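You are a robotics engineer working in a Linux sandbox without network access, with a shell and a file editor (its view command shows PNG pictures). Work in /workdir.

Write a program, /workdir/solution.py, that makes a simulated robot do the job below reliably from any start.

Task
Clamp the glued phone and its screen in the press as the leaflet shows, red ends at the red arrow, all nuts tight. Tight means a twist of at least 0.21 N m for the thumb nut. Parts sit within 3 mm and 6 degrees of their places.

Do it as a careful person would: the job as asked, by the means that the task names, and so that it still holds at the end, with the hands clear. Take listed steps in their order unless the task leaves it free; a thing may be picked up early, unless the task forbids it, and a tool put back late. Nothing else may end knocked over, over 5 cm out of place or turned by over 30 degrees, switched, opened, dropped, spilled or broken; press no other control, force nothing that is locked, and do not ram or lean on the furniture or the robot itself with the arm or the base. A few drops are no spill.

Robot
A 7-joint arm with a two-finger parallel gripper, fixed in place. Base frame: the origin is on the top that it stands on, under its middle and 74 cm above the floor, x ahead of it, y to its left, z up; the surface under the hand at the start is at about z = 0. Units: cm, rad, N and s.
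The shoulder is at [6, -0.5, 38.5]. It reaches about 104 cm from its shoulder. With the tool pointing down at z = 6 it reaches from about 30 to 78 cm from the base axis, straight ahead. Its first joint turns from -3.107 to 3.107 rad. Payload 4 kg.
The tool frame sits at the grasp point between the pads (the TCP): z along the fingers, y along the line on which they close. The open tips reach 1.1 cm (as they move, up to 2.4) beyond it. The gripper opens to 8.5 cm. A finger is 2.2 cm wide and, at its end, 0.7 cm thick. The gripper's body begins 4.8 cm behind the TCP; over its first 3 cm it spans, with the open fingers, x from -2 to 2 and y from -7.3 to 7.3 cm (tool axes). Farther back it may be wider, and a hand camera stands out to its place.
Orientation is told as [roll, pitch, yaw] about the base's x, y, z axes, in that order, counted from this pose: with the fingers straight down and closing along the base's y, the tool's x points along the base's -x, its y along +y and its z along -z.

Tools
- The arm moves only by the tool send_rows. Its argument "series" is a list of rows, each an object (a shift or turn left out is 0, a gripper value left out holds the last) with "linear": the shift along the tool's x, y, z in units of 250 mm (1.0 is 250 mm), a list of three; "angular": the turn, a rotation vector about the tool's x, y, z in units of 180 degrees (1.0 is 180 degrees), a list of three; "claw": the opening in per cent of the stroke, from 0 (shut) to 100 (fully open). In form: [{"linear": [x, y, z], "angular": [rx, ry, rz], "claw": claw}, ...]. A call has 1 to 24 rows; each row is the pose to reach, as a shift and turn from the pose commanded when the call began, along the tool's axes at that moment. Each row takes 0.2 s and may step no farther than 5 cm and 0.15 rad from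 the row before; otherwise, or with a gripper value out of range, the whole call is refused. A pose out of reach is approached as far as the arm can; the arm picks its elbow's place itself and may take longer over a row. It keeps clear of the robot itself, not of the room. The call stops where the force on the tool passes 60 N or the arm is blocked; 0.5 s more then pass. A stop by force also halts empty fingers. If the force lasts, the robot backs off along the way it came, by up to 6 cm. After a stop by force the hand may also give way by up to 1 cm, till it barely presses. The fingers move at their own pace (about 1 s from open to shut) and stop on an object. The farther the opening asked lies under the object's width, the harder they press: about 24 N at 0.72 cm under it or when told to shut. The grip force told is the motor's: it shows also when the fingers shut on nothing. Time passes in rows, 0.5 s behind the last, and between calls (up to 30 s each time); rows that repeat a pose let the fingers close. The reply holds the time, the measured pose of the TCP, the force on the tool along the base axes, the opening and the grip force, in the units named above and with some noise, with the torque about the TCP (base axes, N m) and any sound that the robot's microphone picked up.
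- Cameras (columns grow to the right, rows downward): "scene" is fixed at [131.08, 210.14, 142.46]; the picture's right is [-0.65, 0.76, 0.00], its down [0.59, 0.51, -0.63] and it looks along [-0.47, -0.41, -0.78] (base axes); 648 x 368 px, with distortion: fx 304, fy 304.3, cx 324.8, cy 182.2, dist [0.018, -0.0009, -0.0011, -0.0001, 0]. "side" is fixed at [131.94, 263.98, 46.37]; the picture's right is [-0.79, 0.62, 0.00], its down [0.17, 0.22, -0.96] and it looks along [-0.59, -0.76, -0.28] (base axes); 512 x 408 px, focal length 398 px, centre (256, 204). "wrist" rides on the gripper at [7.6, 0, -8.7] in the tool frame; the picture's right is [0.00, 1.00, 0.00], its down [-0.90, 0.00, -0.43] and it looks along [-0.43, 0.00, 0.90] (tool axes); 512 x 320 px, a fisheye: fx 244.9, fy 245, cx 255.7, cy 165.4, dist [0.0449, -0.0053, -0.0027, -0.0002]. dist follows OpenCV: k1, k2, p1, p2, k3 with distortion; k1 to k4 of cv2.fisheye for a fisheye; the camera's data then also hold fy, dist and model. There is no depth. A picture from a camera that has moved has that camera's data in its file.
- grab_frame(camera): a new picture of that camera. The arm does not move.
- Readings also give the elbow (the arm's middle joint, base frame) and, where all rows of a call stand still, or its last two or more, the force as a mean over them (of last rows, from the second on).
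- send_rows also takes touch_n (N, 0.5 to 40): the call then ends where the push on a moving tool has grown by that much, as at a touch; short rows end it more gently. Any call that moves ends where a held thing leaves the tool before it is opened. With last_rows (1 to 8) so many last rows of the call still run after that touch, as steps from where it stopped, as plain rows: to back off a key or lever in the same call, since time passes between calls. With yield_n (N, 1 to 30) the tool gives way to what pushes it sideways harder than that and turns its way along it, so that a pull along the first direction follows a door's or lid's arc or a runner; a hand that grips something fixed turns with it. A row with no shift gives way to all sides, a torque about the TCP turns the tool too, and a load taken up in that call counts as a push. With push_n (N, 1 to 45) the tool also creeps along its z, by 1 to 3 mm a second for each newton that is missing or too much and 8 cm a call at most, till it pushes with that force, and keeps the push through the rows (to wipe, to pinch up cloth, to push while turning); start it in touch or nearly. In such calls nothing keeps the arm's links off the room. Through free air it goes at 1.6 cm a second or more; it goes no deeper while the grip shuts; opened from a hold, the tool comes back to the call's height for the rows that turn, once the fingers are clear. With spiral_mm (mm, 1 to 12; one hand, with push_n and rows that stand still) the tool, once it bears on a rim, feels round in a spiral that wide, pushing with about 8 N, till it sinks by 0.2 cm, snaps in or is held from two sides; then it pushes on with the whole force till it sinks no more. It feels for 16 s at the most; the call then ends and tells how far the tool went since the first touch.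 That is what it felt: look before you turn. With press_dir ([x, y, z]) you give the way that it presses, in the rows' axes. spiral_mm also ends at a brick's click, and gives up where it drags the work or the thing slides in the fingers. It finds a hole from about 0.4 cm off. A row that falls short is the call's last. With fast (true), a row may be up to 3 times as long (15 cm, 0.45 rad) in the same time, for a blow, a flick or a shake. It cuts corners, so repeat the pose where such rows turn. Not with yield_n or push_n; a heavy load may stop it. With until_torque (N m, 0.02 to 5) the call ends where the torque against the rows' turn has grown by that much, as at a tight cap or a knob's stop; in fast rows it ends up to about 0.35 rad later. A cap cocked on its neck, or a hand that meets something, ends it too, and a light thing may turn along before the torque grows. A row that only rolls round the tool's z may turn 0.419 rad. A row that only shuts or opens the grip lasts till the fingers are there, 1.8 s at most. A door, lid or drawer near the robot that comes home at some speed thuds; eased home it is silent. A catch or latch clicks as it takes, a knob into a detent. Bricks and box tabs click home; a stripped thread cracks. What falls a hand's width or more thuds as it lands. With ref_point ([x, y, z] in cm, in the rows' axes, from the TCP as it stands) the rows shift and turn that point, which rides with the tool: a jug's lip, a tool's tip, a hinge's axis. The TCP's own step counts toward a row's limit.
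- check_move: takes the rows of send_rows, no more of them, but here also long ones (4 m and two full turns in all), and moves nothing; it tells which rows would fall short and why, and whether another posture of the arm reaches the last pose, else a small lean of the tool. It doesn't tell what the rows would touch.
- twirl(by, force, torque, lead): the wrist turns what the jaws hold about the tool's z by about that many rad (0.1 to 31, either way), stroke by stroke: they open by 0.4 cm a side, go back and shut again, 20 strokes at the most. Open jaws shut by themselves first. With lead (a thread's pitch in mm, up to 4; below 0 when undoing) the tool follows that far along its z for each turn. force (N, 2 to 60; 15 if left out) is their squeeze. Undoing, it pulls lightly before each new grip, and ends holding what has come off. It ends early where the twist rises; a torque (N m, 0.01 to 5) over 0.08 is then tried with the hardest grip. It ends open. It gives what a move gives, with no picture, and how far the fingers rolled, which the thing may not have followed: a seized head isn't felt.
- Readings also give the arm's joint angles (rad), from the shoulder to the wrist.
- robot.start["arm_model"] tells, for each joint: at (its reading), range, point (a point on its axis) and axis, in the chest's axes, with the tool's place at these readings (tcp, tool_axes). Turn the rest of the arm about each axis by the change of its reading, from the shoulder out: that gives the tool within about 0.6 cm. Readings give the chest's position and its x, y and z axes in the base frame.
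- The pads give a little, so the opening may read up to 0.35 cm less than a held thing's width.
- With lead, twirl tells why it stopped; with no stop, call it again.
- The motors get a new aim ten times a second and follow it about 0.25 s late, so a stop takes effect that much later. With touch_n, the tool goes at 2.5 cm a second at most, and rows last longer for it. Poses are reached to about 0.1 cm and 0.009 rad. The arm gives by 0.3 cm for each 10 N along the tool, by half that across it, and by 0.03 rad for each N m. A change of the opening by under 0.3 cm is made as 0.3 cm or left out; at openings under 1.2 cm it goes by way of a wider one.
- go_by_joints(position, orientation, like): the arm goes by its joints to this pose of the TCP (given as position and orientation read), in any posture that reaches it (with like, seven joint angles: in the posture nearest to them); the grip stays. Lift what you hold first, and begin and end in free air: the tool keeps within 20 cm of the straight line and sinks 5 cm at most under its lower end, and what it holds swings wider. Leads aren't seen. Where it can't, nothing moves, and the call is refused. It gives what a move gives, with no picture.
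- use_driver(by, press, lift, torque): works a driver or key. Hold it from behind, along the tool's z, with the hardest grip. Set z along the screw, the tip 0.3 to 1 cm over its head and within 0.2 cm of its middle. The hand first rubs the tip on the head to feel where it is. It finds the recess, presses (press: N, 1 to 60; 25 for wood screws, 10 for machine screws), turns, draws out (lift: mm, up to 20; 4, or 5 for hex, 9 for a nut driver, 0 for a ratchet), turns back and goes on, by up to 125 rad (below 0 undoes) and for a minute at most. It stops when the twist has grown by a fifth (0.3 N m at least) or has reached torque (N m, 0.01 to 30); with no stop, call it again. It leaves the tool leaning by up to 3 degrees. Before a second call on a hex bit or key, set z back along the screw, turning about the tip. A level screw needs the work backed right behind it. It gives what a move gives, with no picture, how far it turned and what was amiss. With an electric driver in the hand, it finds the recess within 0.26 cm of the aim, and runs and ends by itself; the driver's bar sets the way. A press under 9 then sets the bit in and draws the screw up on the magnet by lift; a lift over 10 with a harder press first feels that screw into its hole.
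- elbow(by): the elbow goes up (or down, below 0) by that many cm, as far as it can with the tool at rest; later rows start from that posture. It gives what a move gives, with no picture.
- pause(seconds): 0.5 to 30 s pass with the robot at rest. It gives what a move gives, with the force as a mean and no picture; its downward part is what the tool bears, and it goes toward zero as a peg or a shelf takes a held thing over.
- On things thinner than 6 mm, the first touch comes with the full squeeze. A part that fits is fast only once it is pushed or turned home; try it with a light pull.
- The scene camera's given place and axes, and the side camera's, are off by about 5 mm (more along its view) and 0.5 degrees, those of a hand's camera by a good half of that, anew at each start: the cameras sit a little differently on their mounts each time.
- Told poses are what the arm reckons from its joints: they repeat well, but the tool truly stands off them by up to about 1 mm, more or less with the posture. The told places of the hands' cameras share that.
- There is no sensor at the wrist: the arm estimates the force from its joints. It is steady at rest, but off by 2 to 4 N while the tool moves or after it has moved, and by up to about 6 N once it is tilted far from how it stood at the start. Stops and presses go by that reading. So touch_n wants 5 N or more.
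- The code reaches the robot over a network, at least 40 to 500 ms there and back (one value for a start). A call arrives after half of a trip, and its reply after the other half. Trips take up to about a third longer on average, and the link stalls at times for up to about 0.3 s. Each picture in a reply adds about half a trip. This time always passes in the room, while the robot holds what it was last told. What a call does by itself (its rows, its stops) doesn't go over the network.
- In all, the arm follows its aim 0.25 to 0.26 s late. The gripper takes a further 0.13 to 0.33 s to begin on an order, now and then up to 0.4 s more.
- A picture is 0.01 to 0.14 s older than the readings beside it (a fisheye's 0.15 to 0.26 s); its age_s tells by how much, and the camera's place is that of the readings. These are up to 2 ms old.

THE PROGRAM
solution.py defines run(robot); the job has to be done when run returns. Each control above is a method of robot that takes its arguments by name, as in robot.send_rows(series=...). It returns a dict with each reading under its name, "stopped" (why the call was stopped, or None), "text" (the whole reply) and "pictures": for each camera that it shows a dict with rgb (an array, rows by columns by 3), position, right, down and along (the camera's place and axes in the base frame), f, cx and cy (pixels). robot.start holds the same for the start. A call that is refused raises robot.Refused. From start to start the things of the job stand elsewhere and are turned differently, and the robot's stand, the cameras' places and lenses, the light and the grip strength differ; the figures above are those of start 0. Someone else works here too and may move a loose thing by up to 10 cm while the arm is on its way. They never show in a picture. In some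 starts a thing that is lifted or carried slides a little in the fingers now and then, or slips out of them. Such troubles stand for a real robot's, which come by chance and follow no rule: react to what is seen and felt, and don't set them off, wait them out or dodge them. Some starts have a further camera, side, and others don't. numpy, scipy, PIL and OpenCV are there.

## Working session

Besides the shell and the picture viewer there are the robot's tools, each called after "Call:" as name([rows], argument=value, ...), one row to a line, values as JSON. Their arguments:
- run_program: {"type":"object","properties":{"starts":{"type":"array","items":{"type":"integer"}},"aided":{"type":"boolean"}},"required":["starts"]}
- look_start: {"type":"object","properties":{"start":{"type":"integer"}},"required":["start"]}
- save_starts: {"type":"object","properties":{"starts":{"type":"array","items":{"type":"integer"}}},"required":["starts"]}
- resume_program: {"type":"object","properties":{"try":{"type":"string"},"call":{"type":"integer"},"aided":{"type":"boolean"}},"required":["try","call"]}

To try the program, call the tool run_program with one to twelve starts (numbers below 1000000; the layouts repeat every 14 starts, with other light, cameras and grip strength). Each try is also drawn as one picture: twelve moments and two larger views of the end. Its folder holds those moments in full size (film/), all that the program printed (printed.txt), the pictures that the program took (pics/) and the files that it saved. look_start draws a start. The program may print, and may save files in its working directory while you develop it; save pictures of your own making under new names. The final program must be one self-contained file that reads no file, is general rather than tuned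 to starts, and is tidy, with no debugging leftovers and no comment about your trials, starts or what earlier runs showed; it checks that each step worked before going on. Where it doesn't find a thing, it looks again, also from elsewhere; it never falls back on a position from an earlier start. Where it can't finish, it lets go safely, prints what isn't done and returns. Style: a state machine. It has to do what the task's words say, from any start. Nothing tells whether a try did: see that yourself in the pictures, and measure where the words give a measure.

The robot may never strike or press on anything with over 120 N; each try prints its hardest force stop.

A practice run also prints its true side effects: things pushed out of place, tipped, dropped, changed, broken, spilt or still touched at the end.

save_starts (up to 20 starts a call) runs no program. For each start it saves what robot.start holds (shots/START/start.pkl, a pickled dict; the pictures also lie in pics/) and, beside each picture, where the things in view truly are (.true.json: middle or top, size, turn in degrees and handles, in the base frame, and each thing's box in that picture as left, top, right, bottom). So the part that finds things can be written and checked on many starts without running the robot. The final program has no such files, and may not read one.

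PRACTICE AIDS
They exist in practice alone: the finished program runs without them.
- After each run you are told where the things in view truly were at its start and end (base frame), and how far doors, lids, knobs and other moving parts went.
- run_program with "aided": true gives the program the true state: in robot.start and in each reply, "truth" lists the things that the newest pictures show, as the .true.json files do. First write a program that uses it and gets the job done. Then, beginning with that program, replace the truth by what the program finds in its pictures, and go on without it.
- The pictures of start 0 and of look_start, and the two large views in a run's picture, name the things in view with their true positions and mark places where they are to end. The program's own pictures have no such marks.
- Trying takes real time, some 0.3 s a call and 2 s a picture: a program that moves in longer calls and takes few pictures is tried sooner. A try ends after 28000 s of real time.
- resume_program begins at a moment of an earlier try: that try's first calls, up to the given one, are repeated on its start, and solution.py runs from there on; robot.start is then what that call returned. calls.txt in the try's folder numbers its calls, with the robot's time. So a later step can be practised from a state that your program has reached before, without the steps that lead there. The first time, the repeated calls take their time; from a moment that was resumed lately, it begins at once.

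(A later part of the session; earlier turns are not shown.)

Call:
run_program(starts=[14,15,19,27], aided=true)

```text
start 14: the program ran to its end; ended at 1396 s after 721 calls; force stops 0; side effects: none; picture: runs/016_start14/film.png
truly, at the start (base frame, cm): press base middle [42.2, 27.0, 4.1], turned 155.0 degrees; silicone pad middle [77.2, 18.4, 0.5], turned -71.0 degrees; glued phone middle [63.9, 40.1, 1.6], turned -144.0 degrees; new screen middle [76.4, 49.1, 1.3], turned -144.0 degrees; silicone pad middle [59.8, 8.4, 0.5], turned -173.0 degrees; clear press plate middle [44.6, -15.0, 1.9], turned -143.0 degrees; stop peg middle [27.4, -3.6, 1.9], turned -179.0 degrees; stop peg middle [58.7, -7.5, 1.9], turned -164.0 degrees; stop peg middle [32.8, 19.2, 1.9], turned -171.0 degrees; stop peg middle [61.5, 21.9, 1.9], turned -136.0 degrees; stop peg middle [32.6, -7.8, 1.9], turned 136.0 degrees; spring bush middle [31.5, -24.8, 0.7], turned 8.0 degrees; spring bush middle [28.7, 10.7, 0.7], turned -165.0 degrees; spring bush middle [21.4, -2.2, 0.7], turned 137.0 degrees; spring bush middle [28.8, -15.8, 0.7], turned -162.0 degrees; thumb nut middle [50.8, 12.1, 0.8], turned 100.0 degrees
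truly, at the end (base frame, cm): press base middle [42.2, 27.0, 4.1], turned 155.0 degrees; silicone pad middle [77.2, 18.4, 0.5], turned -71.0 degrees; glued phone middle [63.9, 40.1, 1.6], turned -144.0 degrees; new screen middle [76.4, 49.1, 1.3], turned -144.0 degrees; silicone pad middle [59.8, 8.4, 0.5], turned -173.0 degrees; clear press plate middle [44.6, -15.0, 1.9], turned -143.0 degrees; stop peg middle [10.4, -33.2, 0.7], turned -19.0 degrees; spring bush middle [31.5, -24.8, 0.7], turned 8.0 degrees; spring bush middle [21.4, -2.2, 0.7], turned 137.0 degrees; spring bush middle [28.8, -15.8, 0.7], turned -162.0 degrees; pad carton middle [43.5, -46.3, 4.5], turned -141.0 degrees; stop stand middle [36.1, 2.1, 0.8], turned -135.0 degrees
Setback: stopped in row 15: the held thing left the tool; the commanded pose is now the measured one.
Setback: the held thing left the tool; the commanded pose is now the measured one.
Setback: the held thing left the tool; the commanded pose is now the measured one.
Setback: there is no place to set the peg down.
Setback: there is no place to set the peg down.
Setback: there is no place to set the peg down.
Setback: there is no place to set the peg down.
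Setback: the held thing left the tool; the commanded pose is now the measured one.
Setback: there is no way to take the peg.
Setback: there is no way to take the peg.
Setback: there is no way to take the peg.
Setback: there is no way to take the peg.
Setback: there is no way to take the peg.
Setback: there is no way to take the peg.
Setback: there is no way to take the peg.
Setback: there is no way to take the peg.
Setback: there is no way to take the peg.
Setback: there is no way to take the peg.
Setback: there is no way to take the peg.
Setback: there is no way to take the peg.
Setback: there is no way to take the peg.
Setback: there is no way to take the peg.
Setback: there is no way to take the peg.
Setback: there is no way to take the peg.
Setback: there is no way to take the peg.
Setback: there is no way to take the peg.
Setback: there is no way to take the peg.
Setback: there is no way to take the peg.
Not done: peg, pad, phone, screen, pad, plate, bush, bush, bush, bush, nut, nut, nut, nut, tightening the nuts

start 15: the program ran to its end; ended at 1029 s after 440 calls; force stops 0; side effects: none; picture: runs/016_start15/film.png
truly, at the start (base frame, cm): press base middle [47.6, 22.7, 4.1], turned -135.0 degrees; silicone pad middle [77.2, 49.1, 1.4], turned -36.0 degrees; glued phone middle [54.4, 51.7, 1.6], turned -149.0 degrees; new screen middle [67.7, 59.5, 1.3], turned -149.0 degrees; silicone pad middle [64.0, 37.3, 1.1], turned -100.0 degrees; clear press plate middle [35.2, -11.5, 1.9], turned -39.0 degrees; stop peg middle [37.2, 42.0, 1.9], turned 144.0 degrees; stop peg middle [36.0, 28.2, 1.9], turned -3.0 degrees; stop peg middle [58.1, 11.5, 1.9], turned 56.0 degrees; stop peg middle [40.4, 31.3, 1.9], turned 126.0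 degrees; stop peg middle [35.9, 2.8, 1.9], turned 49.0 degrees; stop peg middle [15.2, 8.2, 1.9], turned -96.0 degrees; spring bush middle [32.3, 34.5, 0.7], turned -113.0 degrees; spring bush middle [26.4, 19.6, 0.7], turned -129.0 degrees; spring bush middle [56.4, 5.4, 0.7], turned 132.0 degrees; spring bush middle [23.9, 1.3, 0.7], turned 22.0 degrees
truly, at the end (base frame, cm): press base middle [47.6, 22.7, 4.1], turned -135.0 degrees; silicone pad middle [77.2, 49.1, 1.4], turned -36.0 degrees; glued phone middle [54.4, 51.7, 1.6], turned -149.0 degrees; new screen middle [67.7, 59.5, 1.3], turned -149.0 degrees; silicone pad middle [64.0, 37.3, 1.1], turned -100.0 degrees; clear press plate middle [35.2, -11.5, 1.9], turned -39.0 degrees; stop peg middle [42.6, 17.8, 2.3], turned -114.0 degrees; stop peg middle [47.4, 17.2, 2.3], turned -155.0 degrees; stop peg middle [47.8, 28.2, 2.3], turned -97.0 degrees; stop peg middle [52.6, 27.7, 2.3], turned -130.0 degrees; stop peg middle [35.2, 21.8, 0.7], turned -169.0 degrees; stop peg middle [53.0, 22.9, 2.3], turned 125.0 degrees; spring bush middle [32.3, 34.5, 0.7], turned -113.0 degrees; spring bush middle [26.1, 20.1, 0.7], turned -129.0 degrees; spring bush middle [23.9, 1.3, 0.7], turned 22.0 degrees; thumb nut middle [69.8, 16.2, 0.8], turned 85.0 degrees
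Setback: the held thing left the tool; the commanded pose is now the measured one.
Setback: there is no place to set the peg down.
Setback: there is no place to set the peg down.
Setback: the held thing left the tool; the commanded pose is now the measured one.
Setback: there is no way to take the peg.
Setback: there is no way to take the peg.
Setback: there is no way to take the peg.
Setback: there is no way to take the peg.
Setback: there is no way to take the peg.
Setback: there is no way to take the peg.
Setback: there is no way to take the peg.
Setback: there is no way to take the peg.
Setback: there is no way to take the peg.
Setback: there is no way to take the peg.
Setback: there is no way to take the peg.
Setback: there is no way to take the peg.
Setback: there is no way to take the peg.
Setback: there is no way to take the peg.
Setback: there is no way to take the peg.
Setback: there is no way to take the peg.
Setback: there is no way to take the peg.
Setback: there is no way to take the peg.
Setback: there is no way to take the peg.
Setback: there is no way to take the peg.
Not done: peg, pad, phone, screen, pad, plate, bush, bush, bush, bush, nut, nut, nut, nut, tightening the nuts

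start 19: the program ran to its end; ended at 1829 s after 882 calls; force stops 0; side effects: none; picture: runs/016_start19/film.png
truly, at the start (base frame, cm): press base middle [38.2, 5.4, 4.1], turned -32.0 degrees; silicone pad middle [58.9, 22.8, 1.7], turned 42.0 degrees; glued phone middle [41.1, 29.0, 1.0], turned -28.0 degrees; new screen middle [58.8, 36.3, 1.3], turned -130.0 degrees; silicone pad middle [70.6, 11.6, 0.5], turned 163.0 degrees; clear press plate middle [25.8, -31.9, 1.9], turned -143.0 degrees; stop peg middle [33.7, -13.8, 1.9], turned 69.0 degrees; stop peg middle [13.9, -6.8, 1.9], turned 38.0 degrees; stop peg middle [16.0, -26.9, 1.9], turned -174.0 degrees; stop peg middle [20.3, 8.0, 1.9], turned 67.0 degrees; stop peg middle [12.2, -32.1, 1.9], turned -46.0 degrees; stop peg middle [49.5, -16.7, 1.9], turned -15.0 degrees; spring bush middle [38.3, -11.3, 0.7], turned -110.0 degrees; spring bush middle [39.2, -25.0, 0.7], turned -38.0 degrees; spring bush middle [7.9, -14.4, 0.7], turned 30.0 degrees; thumb nut middle [52.7, -3.6, 0.8], turned 115.0 degrees
truly, at the end (base frame, cm): press base middle [38.2, 5.4, 4.1], turned -32.0 degrees; silicone pad middle [38.2, 5.4, 1.9], turned -31.0 degrees; glued phone middle [38.2, 5.5, 2.8], turned -32.0 degrees; new screen middle [38.2, 5.4, 3.3], turned -32.0 degrees; silicone pad middle [38.3, 5.5, 3.9], turned 149.0 degrees; clear press plate middle [38.3, 5.4, 6.3], turned -32.0 degrees; stop peg middle [36.8, 10.7, 2.3], turned -9.0 degrees; spring bush middle [48.2, 4.6, 6.1], turned 99.0 degrees; spring bush middle [32.8, 14.0, 6.1], turned 174.0 degrees; spring bush middle [43.6, -3.1, 6.1], turned 129.0 degrees; thumb nut middle [58.0, 1.0, 0.8], turned 97.0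 degrees; thumb nut middle [54.6, -5.9, 0.8], turned -114.0 degrees; thumb nut middle [45.2, -21.4, 0.8], turned -140.0 degrees; thumb nut middle [47.6, -11.1, 0.8], turned 172.0 degrees; press leaflet middle [63.5, -24.0, 13.3], turned -135.0 degrees; stop stand middle [21.9, -12.0, 0.8], turned -135.0 degrees
Setback: stopped in row 4: the held thing left the tool; the commanded pose is now the measured one.
Setback: the base is not where it was.
Setback: the base is not where it was.
Setback: stopped in row 7: the held thing left the tool; the commanded pose is now the measured one.
Not done: nut, nut, nut, nut, tightening the nuts

start 27: the program ran to its end; ended at 1521 s after 685 calls; force stops 0; side effects: none; picture: runs/016_start27/film.png
truly, at the start (base frame, cm): press base middle [56.7, -27.2, 4.1], turned 53.0 degrees; silicone pad middle [20.4, -19.1, 1.7], turned -98.0 degrees; glued phone middle [35.4, -29.0, 1.6], turned 78.0 degrees; new screen middle [17.1, -29.9, 1.3], turned 5.0 degrees; silicone pad middle [32.5, -10.4, 0.8], turned 141.0 degrees; clear press plate middle [97.9, -2.9, 1.9], turned -46.0 degrees; stop peg middle [77.1, -10.9, 1.9], turned 100.0 degrees; stop peg middle [56.5, -9.7, 1.9], turned -170.0 degrees; stop peg middle [58.0, -5.4, 1.9], turned 164.0 degrees; stop peg middle [72.5, 3.2, 1.9], turned 12.0 degrees; stop peg middle [82.4, -12.6, 1.9], turned -7.0 degrees; spring bush middle [69.7, -10.9, 0.7], turned -163.0 degrees; spring bush middle [70.9, -30.0, 0.7], turned -156.0 degrees; spring bush middle [84.8, -34.6, 0.7], turned -86.0 degrees; thumb nut middle [54.7, 1.2, 0.8], turned 14.0 degrees; thumb nut middle [63.4, -5.0, 0.8], turned 124.0 degrees
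truly, at the end (base frame, cm): press base middle [56.7, -27.2, 4.1], turned 53.0 degrees; silicone pad middle [56.5, -27.3, 3.9], turned -127.0 degrees; glued phone middle [56.8, -27.2, 2.8], turned 54.0 degrees; new screen middle [56.6, -27.2, 3.2], turned 53.0 degrees; silicone pad middle [56.7, -27.2, 1.9], turned 53.0 degrees; clear press plate middle [56.6, -27.2, 6.3], turned -127.0 degrees
Setback: the bush is not where it was.
Setback: the base is not where it was.
Setback: the base is not where it was.
Setback: the base is not where it was.
Setback: the base is not where it was.
Setback: the base is not where it was.
Setback: the base is not where it was.
Setback: there is no free way for the arm.
Setback: there is no free way for the arm.
Setback: there is no free way for the arm.
Setback: there is no free way for the arm.
Setback: there is no free way for the arm.
Setback: there is no free way for the arm.
Setback: there is no free way for the arm.
Not done: bush, nut, nut, nut, nut, tightening the nuts
```

```bash
cd /workdir
./lg 016_start14 | grep -v '^  fit\|^  #.*t10\|^  #.*t8' | sed -n '1,110p' | cut -c1-200
```

```text
SURVEY #0 peg left 19 (0s)
  #1   t 2 [43.8,31.0,38.1] F [-3.0,1.0,-3.0] op 8.53 
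CALIBRATE #30 peg left 19 (65s)
  missing {} walls 2
CHOOSE #46 peg left 19 (118s)
  move cost 1.5 at [58.6,-7.4,4.0] lean 0 q [-0.1,0.8,-0.0,1.5,0.0,0.8,2.0] 
TAKE #46 peg left 19 (125s)
  #47  {'claw': 39} t 143 [39.4,21.08,8.69] F [-1.0,-0.0,-0.0] op 3.31 
  #58  {'claw': 5} t 163 [58.57,-7.56,4.0] F [-1.0,0.0,-0.0] op 1.4 
  #59   t 166 [58.57,-7.39,15.06] F [-1.0,0.0,-1.0] op 1.4 
CARRY #59 peg left 19 (152s)
  move cost 1.5 at [48.5,24.0,4.4] lean 0 q [0.5,0.8,-0.0,1.7,0.0,0.7,0.6] 
SEAT #62 peg left 19 (159s)
  #69  {t6} t 183 [48.48,24.08,4.41] F [-2.0,-0.0,4.0] op 1.4 
  #72  {'claw': 27} t 186 [48.49,24.09,4.4] F [-1.0,1.0,-0.0] op 2.27 
  #73   t 188 [48.45,24.08,13.56] F [-3.0,-1.0,-1.0] op 2.27 
CONFIRM #73 peg left 19 (176s)
CHOOSE #75 peg left 19 (177s)
  move cost 1.5 at [48.5,24.0,4.4] lean 0 q [0.5,0.8,-0.0,1.7,0.0,0.7,0.6] 
CHOOSE #75 peg left 18 (177s)
  move cost 1.5 at [61.4,21.8,4.0] lean 0 q [0.4,0.9,-0.0,1.2,0.0,1.0,0.9] 
TAKE #75 peg left 18 (180s)
  #76  {'claw': 39} t 194 [48.42,24.07,13.56] F [-3.0,-1.0,-1.0] op 3.28 
  #85  {'claw': 5} t 208 [61.38,21.85,4.03] F [-1.0,1.0,0.0] op 1.4 
  #86   t 211 [61.51,21.87,14.98] F [-0.0,1.0,-1.0] op 1.4 
CARRY #86 peg left 18 (196s)
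  move cost 1.4 at [35.8,29.9,4.4] lean 0 q [0.8,0.7,-0.0,1.9,0.0,0.5,0.1] 
SEAT #89 peg left 18 (202s)
  #96  {t6} t 226 [35.81,29.85,4.42] F [-3.0,-0.0,4.0] op 1.4 
  #99  {'claw': 27} t 229 [35.82,29.85,4.2] F [-3.0,1.0,1.0] op 2.27 
  #100   t 231 [35.77,29.96,13.89] F [-0.0,0.0,-1.0] op 2.27 
CONFIRM #100 peg left 18 (219s)
CHOOSE #102 peg left 18 (221s)
  move cost 1.4 at [35.8,29.9,4.4] lean 0 q [0.8,0.7,-0.0,1.9,0.0,0.5,0.1] 
CHOOSE #102 peg left 17 (221s)
  move cost 1.5 at [32.7,19.1,4.0] lean 0 q [0.6,0.5,-0.0,2.2,0.0,0.4,-1.1] 
TAKE #102 peg left 17 (224s)
  #103  {'claw': 39} t 238 [35.73,29.91,13.86] F [-0.0,0.0,-1.0] op 3.28 
  #112  {'claw': 5} t 254 [32.73,19.25,3.97] F [-2.0,-0.0,1.0] op 1.4 
  #113   t 257 [32.78,19.1,15.06] F [-1.0,0.0,-0.0] op 1.4 
CARRY #113 peg left 17 (241s)
  move cost 1.5 at [47.3,28.7,4.4] lean 1 q [0.6,0.8,0.0,1.6,-0.0,0.7,-0.5] 
SEAT #116 peg left 17 (245s)
AFTER_SETBACK #119 peg left 17 (251s) stopped in row 15: the held thing left the tool
RECOVER #119 peg left 17 (251s)
  #120  {'claw': 27} t 268 [47.25,28.67,6.36] F [-1.0,-1.0,-1.0] op 2.27 
  #121   t 270 [47.3,28.79,13.87] F [-2.0,0.0,0.0] op 2.27 
EXAMINE #121 peg left 17 (253s)
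  things [('peg',[49.6,29.9,2.2],90,'err [0.88,-0.0,0.07] yaw 0.0 tilt 89.8/90')]
  missing {} walls 2
CHOOSE #130 peg left 17 (266s)
  move cost 6.8 at [47.9,29.9,4.0] lean 48 q [1.1,0.9,-0.0,2.2,-1.2,-0.8,0.1] 
TAKE #130 peg left 17 (267s)
  #131  {'claw': 39} t 291 [48.18,25.21,15.61] F [-1.0,-0.0,1.0] op 3.28 
  #142  {'claw': 5} t 310 [47.87,29.81,3.98] F [-1.0,-1.0,2.0] op 1.4 
  #143   t 313 [43.36,29.96,14.09] F [-1.0,-2.0,0.0] op 1.4 
CARRY #143 peg left 17 (284s)
  #149 go_by_joints  t 325 [47.91,40.25,10.43] F [-3.0,-1.0,0.0] op 0.36 the held thing left the tool
AFTER_SETBACK #149 peg left 17 (295s) the held thing left the tool
RECOVER #149 peg left 17 (295s)
EXAMINE #149 peg left 17 (295s)
  things [('peg',[46.1,47.2,0.6],90,'err [-0.03,-0.07,-0.11] yaw 0.0 tilt 89.9/90')]
  missing {} walls 2
CHOOSE #161 peg left 17 (312s)
  move cost 6.8 at [46.3,45.4,2.5] lean 48 q [0.4,1.0,0.0,1.8,1.6,-0.8,-0.5] 
TAKE #161 peg left 17 (313s)
  #162  {'claw': 39} t 349 [47.41,41.34,16.01] F [-2.0,-0.0,0.0] op 3.28 
  #173  {'claw': 5} t 368 [46.32,45.37,2.51] F [-2.0,0.0,-1.0] op 1.4 
  #174   t 371 [46.74,41.01,12.48] F [-2.0,-2.0,-0.0] op 1.4 
CARRY #174 peg left 17 (329s)
  move cost 3.7 at [47.7,30.5,4.4] lean 43 q [0.8,1.3,-0.0,0.8,0.4,1.8,0.5] 
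SEAT #182 peg left 17 (345s)
  #189  {t6} t 397 [47.74,30.74,4.51] F [-4.0,-5.0,4.0] op 1.4 
  #192  {'claw': 27} t 400 [47.74,30.73,4.49] F [-3.0,-3.0,0.0] op 2.27 
  #193   t 402 [47.59,30.58,13.57] F [-3.0,-3.0,-2.0] op 2.27 
CONFIRM #193 peg left 17 (363s)
CHOOSE #195 peg left 17 (364s)
  move cost 3.7 at [47.7,30.5,4.4] lean 43 q [0.8,1.3,-0.0,0.8,0.4,1.8,0.5] 
CHOOSE #195 peg left 16 (364s)
  move cost 1.5 at [73.1,8.9,4.0] lean 0 q [0.1,1.1,-0.0,0.8,0.0,1.2,-1.4] 
TAKE #195 peg left 16 (367s)
  #196  {'claw': 39} t 408 [47.59,30.57,13.53] F [-3.0,-3.0,-2.0] op 3.28 
  #206  {'claw': 5} t 427 [73.21,8.93,4.04] F [-3.0,-2.0,1.0] op 1.4 
  #207   t 430 [73.19,8.8,15.01] F [-3.0,1.0,-2.0] op 1.4 
CARRY #207 peg left 16 (384s)
  #211 go_by_joints  t 436 [48.32,25.09,13.63] F [-2.0,-1.0,-1.0] op 0.36 the held thing left the tool
AFTER_SETBACK #211 peg left 16 (391s) the held thing left the tool
RECOVER #211 peg left 16 (391s)
EXAMINE #211 peg left 16 (391s)
  things [('peg',[56.7,23.7,0.8],90,'err [-0.1,-0.03,0.1] yaw 0.0 tilt 89.9/90')]
  missing {} walls 2
CHOOSE #220 peg left 16 (403s)
  move cost 11.8 at [56.7,24.0,2.9] lean 24 q [0.3,0.8,0.1,1.7,-0.9,0.6,1.9] 
TAKE #220 peg left 16 (403s)
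  #221  {'claw': 39} t 453 [48.11,26.27,15.99] F [-3.0,1.0,-0.0] op 3.28 
  #231  {'claw': 5} t 469 [56.69,23.84,2.95] F [-1.0,1.0,0.0] op 1.4 
  #232   t 472 [56.17,21.73,13.59] F [-2.0,0.0,-0.0] op 1.4 
CARRY #232 peg left 16 (417s)
AFTER_SETBACK #234 peg left 16 (419s) there is no place to set the peg down
RECOVER #234 peg left 16 (419s)
EXAMINE #234 peg left 16 (419s)
  things []
  missing {} walls 2
CARRY #246 peg left 16 (447s)
AFTER_SETBACK #248 peg left 16 (450s) there is no place to set the peg down
RECOVER #248 peg left 16 (450s)
SEARCH #248 peg left 16 (450s)
  things []
  missing {} walls 2
CARRY #283 peg left 16 (526s)
```

```bash
cd /workdir && cat > lg <<'EOF'
#!/bin/sh
# lg RUN [from-pattern] [to-pattern]: compact log
sed -e 's/; the commanded pose.*//' -e 's/send_rows//' -e 's/the force on the tool changed by as much as was asked/TOUCH/' -e "s/'touch_n': /t/" -e 's/, /,/g' -e 's/-0\.0\([],]\)/0\1/g' -e 's/\.0\([],]\)/\1/g' /workdir/runs/$1*/log.txt | sed -n "/${2:-.}/,/${3:-NEVER}/p" | cut -c1-200
EOF
./lg 016_start19 'TAKE.* plate' 'CHOOSE.* bush left 6' | grep -v '^  #.*t10' | head -75; ./lg 016_start19 'CHOOSE.* nut' | grep -v '^  fit\|^  #' | head -14; grep -h REFUSED runs/016*/log.txt | cut -c1-200 | sed 's/go_by_joints REFUSED//; s/nothing moved//' | head -12
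```

```text
TAKE #383 plate left 9 (729s)
  #384  {'claw': 60} t 831 [38.22,5.4,11.91] F [0,-1,-2] op 5.13 
  fit plate v91x1 s=1.00 d=[0,0.04,0.02] r=[0.6,0.1,0.1] z=0.10 err [-0.01,-0.05,0.1] yaw 0.4 tilt 0.1/0
  fit plate v91x1 s=1.00 d=[0.01,0.01,0.01] r=[0,0,0] z=0.01 err [0,-0.05,0.01] yaw 0.4 tilt 0.0/0
  fit plate v91x1 s=1.00 d=[-0.01,-0.01,0.09] r=[-0.1,0.1,0] z=0.09 err [-0.01,-0.05,0.09] yaw 0.4 tilt 0.1/0
  fit plate v91x1 s=1.00 d=[0.01,0.01,0.01] r=[0,0,0] z=0.01 err [0,-0.05,0.01] yaw 0.4 tilt 0.0/0
  fit plate v92x1 s=0.90 d=[-0.02,0.02,0.13] r=[-0.1,0.1,0] z=0.14 err [-0.02,-0.03,0.14] yaw 0.4 tilt 0.1/0
  fit plate v92x1 s=1.00 d=[0.01,0,0.02] r=[0,0,0] z=0.02 err [-0.02,-0.03,0.02] yaw 0.4 tilt 0.0/0
  fit plate v92x2 s=0.99 d=[0,-0.02,0.08] r=[0,0,0] z=0.10 err [-0.02,-0.04,0.1] yaw 0.4 tilt 0.1/0
  fit plate v92x2 s=1.00 d=[0.01,0.01,0.02] r=[0,0,0] z=0.02 err [-0.01,-0.04,0.02] yaw 0.4 tilt 0.0/0
  #393  {t8} t 848 [25.79,-32.01,4.1] F [0,1,-1] op 5.13 
  #394  {'claw': 26} t 850 [25.78,-31.99,4.09] F [0,0,1] op 3.19 
  #395   t 854 [25.73,-31.97,15.15] F [0,1,-5] op 3.19 
CARRY #395 plate left 9 (743s)
  fit plate v93x1 s=0.73 d=[0.01,0.05,0.05] r=[0,0.7,-0.2] z=11.16 err [0.06,-0.01,0.16] yaw 0.4 tilt 0.6/0
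  move cost 0.0 at [38.2,5.4,8.3] lean 1 q [0.2,0.6,0,2.2,-0.1,0.4,-0.6] 
SEAT #400 plate left 9 (749s)
  fit plate v94x1 s=0.75 d=[-0.08,0.07,0.01] r=[0.1,-0.3,0.3] z=9.81 err [-0.09,0.04,0.11] yaw -0.2 tilt 0.5/1
  fit base v94x1 s=0.83 d=[-0.01,0.02,-0.01] r=[0,0,0] z=-0.02 err [-0.03,0.09,-0.02] yaw 0.5 tilt 0.0/0
  fit plate v95x1 s=0.75 d=[0.02,0.01,0.05] r=[0.5,0.4,-0.2] z=9.25 err [-0.03,0.1,0.15] yaw -0.4 tilt 0.5/1
  fit base v95x1 s=0.84 d=[0,-0.02,-0.01] r=[0,0,0] z=-0.02 err [-0.03,0.08,-0.02] yaw 0.5 tilt 0.0/0
  fit plate v96x1 s=0.72 d=[0.02,-0.01,0.03] r=[0,0,0] z=4.58 err [-0.08,0.05,0.18] yaw 0.2 tilt 0.1/0
  #411  {'claw': 48} t 881 [38.33,5.38,8.47] F [0,0,-1] op 4.1 
  #412   t 883 [38.24,5.42,13.75] F [-1,0,-3] op 4.1 
CONFIRM #412 plate left 9 (768s)
  fit base v97x1 s=0.75 d=[0.01,-0.02,-0.01] r=[0,0,0] z=-0.03 err [-0.02,0.06,-0.03] yaw 0.6 tilt 0.0/0
  fit plate v97x1 s=0.90 d=[0.05,-0.01,0.16] r=[-0.1,0,-0.3] z=4.48 err [-0.06,0.05,0.08] yaw 0.3 tilt 0.1/0
  fit plate v97x1 s=1.00 d=[-0.01,0.01,0.02] r=[0,0,0] z=4.34 err [-0.07,0.06,-0.06] yaw 0.3 tilt 0.0/0
CHOOSE #414 plate left 9 (770s)
  move cost 0.0 at [38.2,5.4,8.3] lean 1 q [0.2,0.6,0,2.2,-0.1,0.4,-0.6] 
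CHOOSE #414 bush left 8 (770s)
  move cost 0.7 at [39,-25,2.9] lean 12 q [-1.3,0.8,-0.8,2.1,-2.1,-0.4,-0.2] 
TAKE #414 bush left 8 (772s)
  #415  {'claw': 46} t 889 [38.23,5.42,13.71] F [-1,0,-3] op 3.8 
  fit bush v98x1 s=1.00 d=[-0.04,0.03,0] r=[0,0,0.1] z=-0.00 err [-0.02,0.02,0] yaw 0.0 tilt 0.0/0
  fit bush v98x1 s=1.00 d=[0,0,0] r=[0,0,0.1] z=-0.00 err [-0.02,0.02,0] yaw 0.0 tilt 0.0/0
  fit bush v99x1 s=1.00 d=[0.04,0.02,0] r=[0,0,0.2] z=-0.00 err [0.02,0.04,0] yaw 0.0 tilt 0.0/0
  fit bush v99x2 s=1.00 d=[-0.02,-0.01,0] r=[0,0,0.5] z=0.00 err [0,0.04,0] yaw 0.0 tilt 0.0/0
  #425  {t8} t 910 [38.94,-24.98,2.84] F [-2,0,0] op 3.8 
  #426  {'claw': 12} t 912 [38.96,-25.02,2.88] F [-2,0,0] op 2.01 
  #427   t 915 [37.77,-25.01,13.77] F [0,0,0] op 2.01 
CARRY #427 bush left 8 (788s)
  fit bush v100x1 s=1.00 d=[0.05,0.01,-0.01] r=[0,0.5,0] z=10.91 err [-0.02,0.01,0.01] yaw 0.0 tilt 0.6/0
  #430 go_by_joints REFUSED it found no way there; nothing moved [-1.33,0.78,-0.79,2.13,-2.12,-0.44,-0.18] -> [-1.02,0.67,-0.55,2.23,-1.43,-0.14,-0.17] [44.2,-20.3,14.9]
  #431 go_by_joints REFUSED it found no way there; nothing moved [-1.33,0.78,-0.79,2.13,-2.12,-0.44,-0.18] -> [-1.11,0.5,-0.54,2.43,-1.46,-0.11,-0.48] [35.2,-18.5,16.9]
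  move cost 0.6 at [28.4,6.2,8] lean 12 q [0.2,0.6,0.2,2.4,-0.6,0.4,-0.1] 
SEAT #434 bush left 8 (798s)
  fit bush v101x1 s=1.00 d=[-0.06,0.03,0.03] r=[0.2,0.4,0] z=9.82 err [0.02,0,0.02] yaw 0.0 tilt 0.6/1
  fit base v101x1 s=0.62 d=[-0.01,-0.01,0.02] r=[0,0,-0.2] z=-0.01 err [-0.02,0.05,-0.01] yaw 0.4 tilt 0.0/0
  fit bush v102x1 s=1.00 d=[-0.01,0.01,-0.03] r=[0.3,0.5,0] z=9.16 err [0,-0.01,-0.04] yaw 0.0 tilt 0.5/0
  fit base v102x1 s=0.62 d=[0.01,0.01,0.01] r=[0,0,0] z=-0.00 err [-0.01,0.06,0] yaw 0.4 tilt 0.0/0
  #441  {t6} t 938 [28.36,6.22,8.15] F [0,-1,1] op 2.01 
  #442  {t6} t 940 [28.4,6.15,7.99] F [-2,0,6] op 2.01 
  fit bush v103x1 s=0.78 d=[-0.02,0.02,-0.02] r=[0.2,0.3,0] z=5.10 err [-0.06,0.04,-0.1] yaw 0.0 tilt 0.5/0
  #445  {'claw': 34} t 944 [28.48,6.16,8.15] F [0,1,-2] op 2.89 
  #446   t 946 [28.45,6.2,12.38] F [-1,1,-3] op 2.89 
CONFIRM #446 bush left 8 (824s)
  fit base v104x1 s=0.57 d=[-0.01,0,0] r=[0,0,0] z=-0.00 err [-0.02,0.06,0] yaw 0.4 tilt 0.0/0
  fit bush v104x1 s=1.00 d=[-0.04,0.05,0.04] r=[0,0,-0.3] z=5.19 err [-0.08,0.1,-0.21] yaw 0.0 tilt 0.0/0
CHOOSE #448 bush left 8 (826s)
  move cost 0.6 at [28.4,6.2,8] lean 12 q [0.2,0.6,0.2,2.4,-0.6,0.4,-0.1] 
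CHOOSE #448 bush left 7 (826s)
  move cost 0.4 at [38.3,-11.3,2.7] lean 0 q [-0.3,0.6,0,2.2,0,0.4,1.4] 
TAKE #448 bush left 7 (829s)
  #449  {'claw': 46} t 953 [28.43,6.19,12.34] F [0,1,-2] op 3.88 
  fit bush v105x1 s=1.00 d=[0,0.01,0] r=[0,0,0] z=-0.01 err [-0.01,-0.03,-0.01] yaw 0.0 tilt 0.0/0
  fit bush v105x1 s=1.00 d=[0,0,0] r=[0,0,0] z=-0.01 err [-0.01,-0.03,-0.01] yaw 0.0 tilt 0.0/0
  fit bush v106x1 s=1.00 d=[-0.01,-0.02,0] r=[0,0,-0.1] z=-0.01 err [-0.01,-0.05,-0.01] yaw 0.0 tilt 0.0/0
  fit bush v106x2 s=1.00 d=[0,0.01,0] r=[0,0,-0.1] z=-0.01 err [-0.01,-0.05,-0.01] yaw 0.0 tilt 0.0/0
  #457  {t8} t 971 [38.24,-11.3,2.69] F [1,0,0] op 3.88 
  #458  {'claw': 12} t 973 [38.23,-11.3,2.69] F [1,0,0] op 1.98 
  #459   t 976 [38.27,-11.34,13.62] F [1,0,-2] op 1.98 
CARRY #459 bush left 7 (844s)
  fit bush v107x1 s=1.00 d=[-0.02,-0.03,0] r=[-0.2,0.1,0] z=10.92 err [0.04,-0.07,0.02] yaw 0.0 tilt 0.4/0
  move cost 0.4 at [48.2,4.5,7.8] lean 0 q [0.1,0.7,0,1.9,0,0.5,-1.7] 
CHOOSE #578 nut left 4 (1075s)
  move cost 10.0 at [52.8,-3.5,2.6] lean 0 q [-0.1,0.7,0,1.8,0,0.6,-0.9] 
TAKE #578 nut left 4 (1078s)
AFTER_SETBACK #589 nut left 4 (1092s) stopped in row 7: the held thing left the tool
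RECOVER #589 nut left 4 (1092s)
EXAMINE #591 nut left 4 (1094s)
  things [('nut',[52.7,-3.6,0.8],0,'err [0.05,0,-0.04] yaw 0.0 tilt 0.0/0')]
  missing {} walls 2
CHOOSE #600 nut left 4 (1109s)
  move cost 10.0 at [52.7,-3.6,2.6] lean 0 q [-0.1,0.7,0,1.8,0,0.6,-1] 
TAKE #600 nut left 4 (1112s)
CARRY #611 nut left 4 (1131s)
  move cost 0.3 at [58,1,2.7] lean 1 q [0,0.9,0,1.6,0,0.7,-1] 
PARK #614 nut left 4 (1136s)
  #430  it found no way there;  [-1.33, 0.78, -0.79, 2.13, -2.12, -0.44, -0.18] -> [-1.02, 0.67, -0.55, 2.23, -1.43, -0.14, -0.17] [44.2, -20.3, 14.9]
  #431  it found no way there;  [-1.33, 0.78, -0.79, 2.13, -2.12, -0.44, -0.18] -> [-1.11, 0.5, -0.54, 2.43, -1.46, -0.11, -0.48] [35.2, -18.5, 16.9]
  #616  it found no way there;  [-0.22, 1.21, 0.52, 0.84, 1.79, -0.45, 0.59] -> [-0.21, 1.07, 0.24, 1.15, 1.25, 0.09, 1.09] [85.8, -33.6, 21.9]
  #617  it found no way there;  [-0.22, 1.21, 0.52, 0.84, 1.79, -0.45, 0.59] -> [-0.21, 1.07, 0.24, 1.15, 1.26, 0.09, 1.09] [85.8, -33.6, 22.0]
  #618  it found no way there;  [-0.22, 1.21, 0.52, 0.84, 1.79, -0.45, 0.59] -> [-0.26, 1.07, 0.17, 1.04, 1.32, 0.15, 1.09] [88.8, -35.4, 26.9]
  #619  it found no way there;  [-0.22, 1.21, 0.52, 0.84, 1.79, -0.45, 0.59] -> [-0.29, 1.12, 0.16, 0.98, 1.32, 0.13, 1.13] [89.1, -37.6, 25.4]
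  #621  it found no way there;  [-0.2, 1.17, 0.59, 0.82, 1.86, -0.52, 0.48] -> [-0.21, 1.05, 0.27, 1.14, 1.29, 0.06, 1.04] [86.7, -33.8, 24.7]
  #623  it found no way there;  [-0.19, 1.13, 0.65, 0.79, 1.91, -0.58, 0.38] -> [-0.2, 1.03, 0.3, 1.12, 1.32, 0.02, 0.98] [87.8, -34.1, 27.6]
  #624  it found no way there;  [-0.19, 1.13, 0.65, 0.79, 1.91, -0.58, 0.38] -> [-0.11, 1.1, 0.43, 0.95, 1.52, -0.05, -0.43] [94.7, -29.4, 32.4]
  #625  it found no way there;  [-0.19, 1.13, 0.65, 0.79, 1.91, -0.58, 0.38] -> [-0.16, 1.08, 0.31, 0.87, 1.49, 0.06, -0.36] [96.1, -31.0, 37.5]
  #626  it found no way there;  [-0.19, 1.13, 0.65, 0.79, 1.91, -0.58, 0.38] -> [-0.11, 1.0, 0.44, 1.09, 1.56, -0.07, -0.53] [90.7, -31.0, 33.6]
  #627  it found no way there;  [-0.19, 1.13, 0.65, 0.79, 1.91, -0.58, 0.38] -> [-0.16, 1.05, 0.43, 0.98, 1.34, -0.0, -0.45] [91.8, -35.7, 35.7]
```

```bash
cd /workdir && ls && wc -l dev/src/*.py
```

```text
dev
lg
pics
py
res
runs
shots
solution.py
start0
tmp
   30 dev/src/00_head.py
  139 dev/src/10_geometry.py
  137 dev/src/20_robot.py
  141 dev/src/30_arm.py
  127 dev/src/40_camera.py
  101 dev/src/45_fit.py
   52 dev/src/50_room.py
  280 dev/src/55_things.py
  214 dev/src/60_bench.py
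  178 dev/src/70_plan.py
  364 dev/src/80_job.py
 1763 total
```

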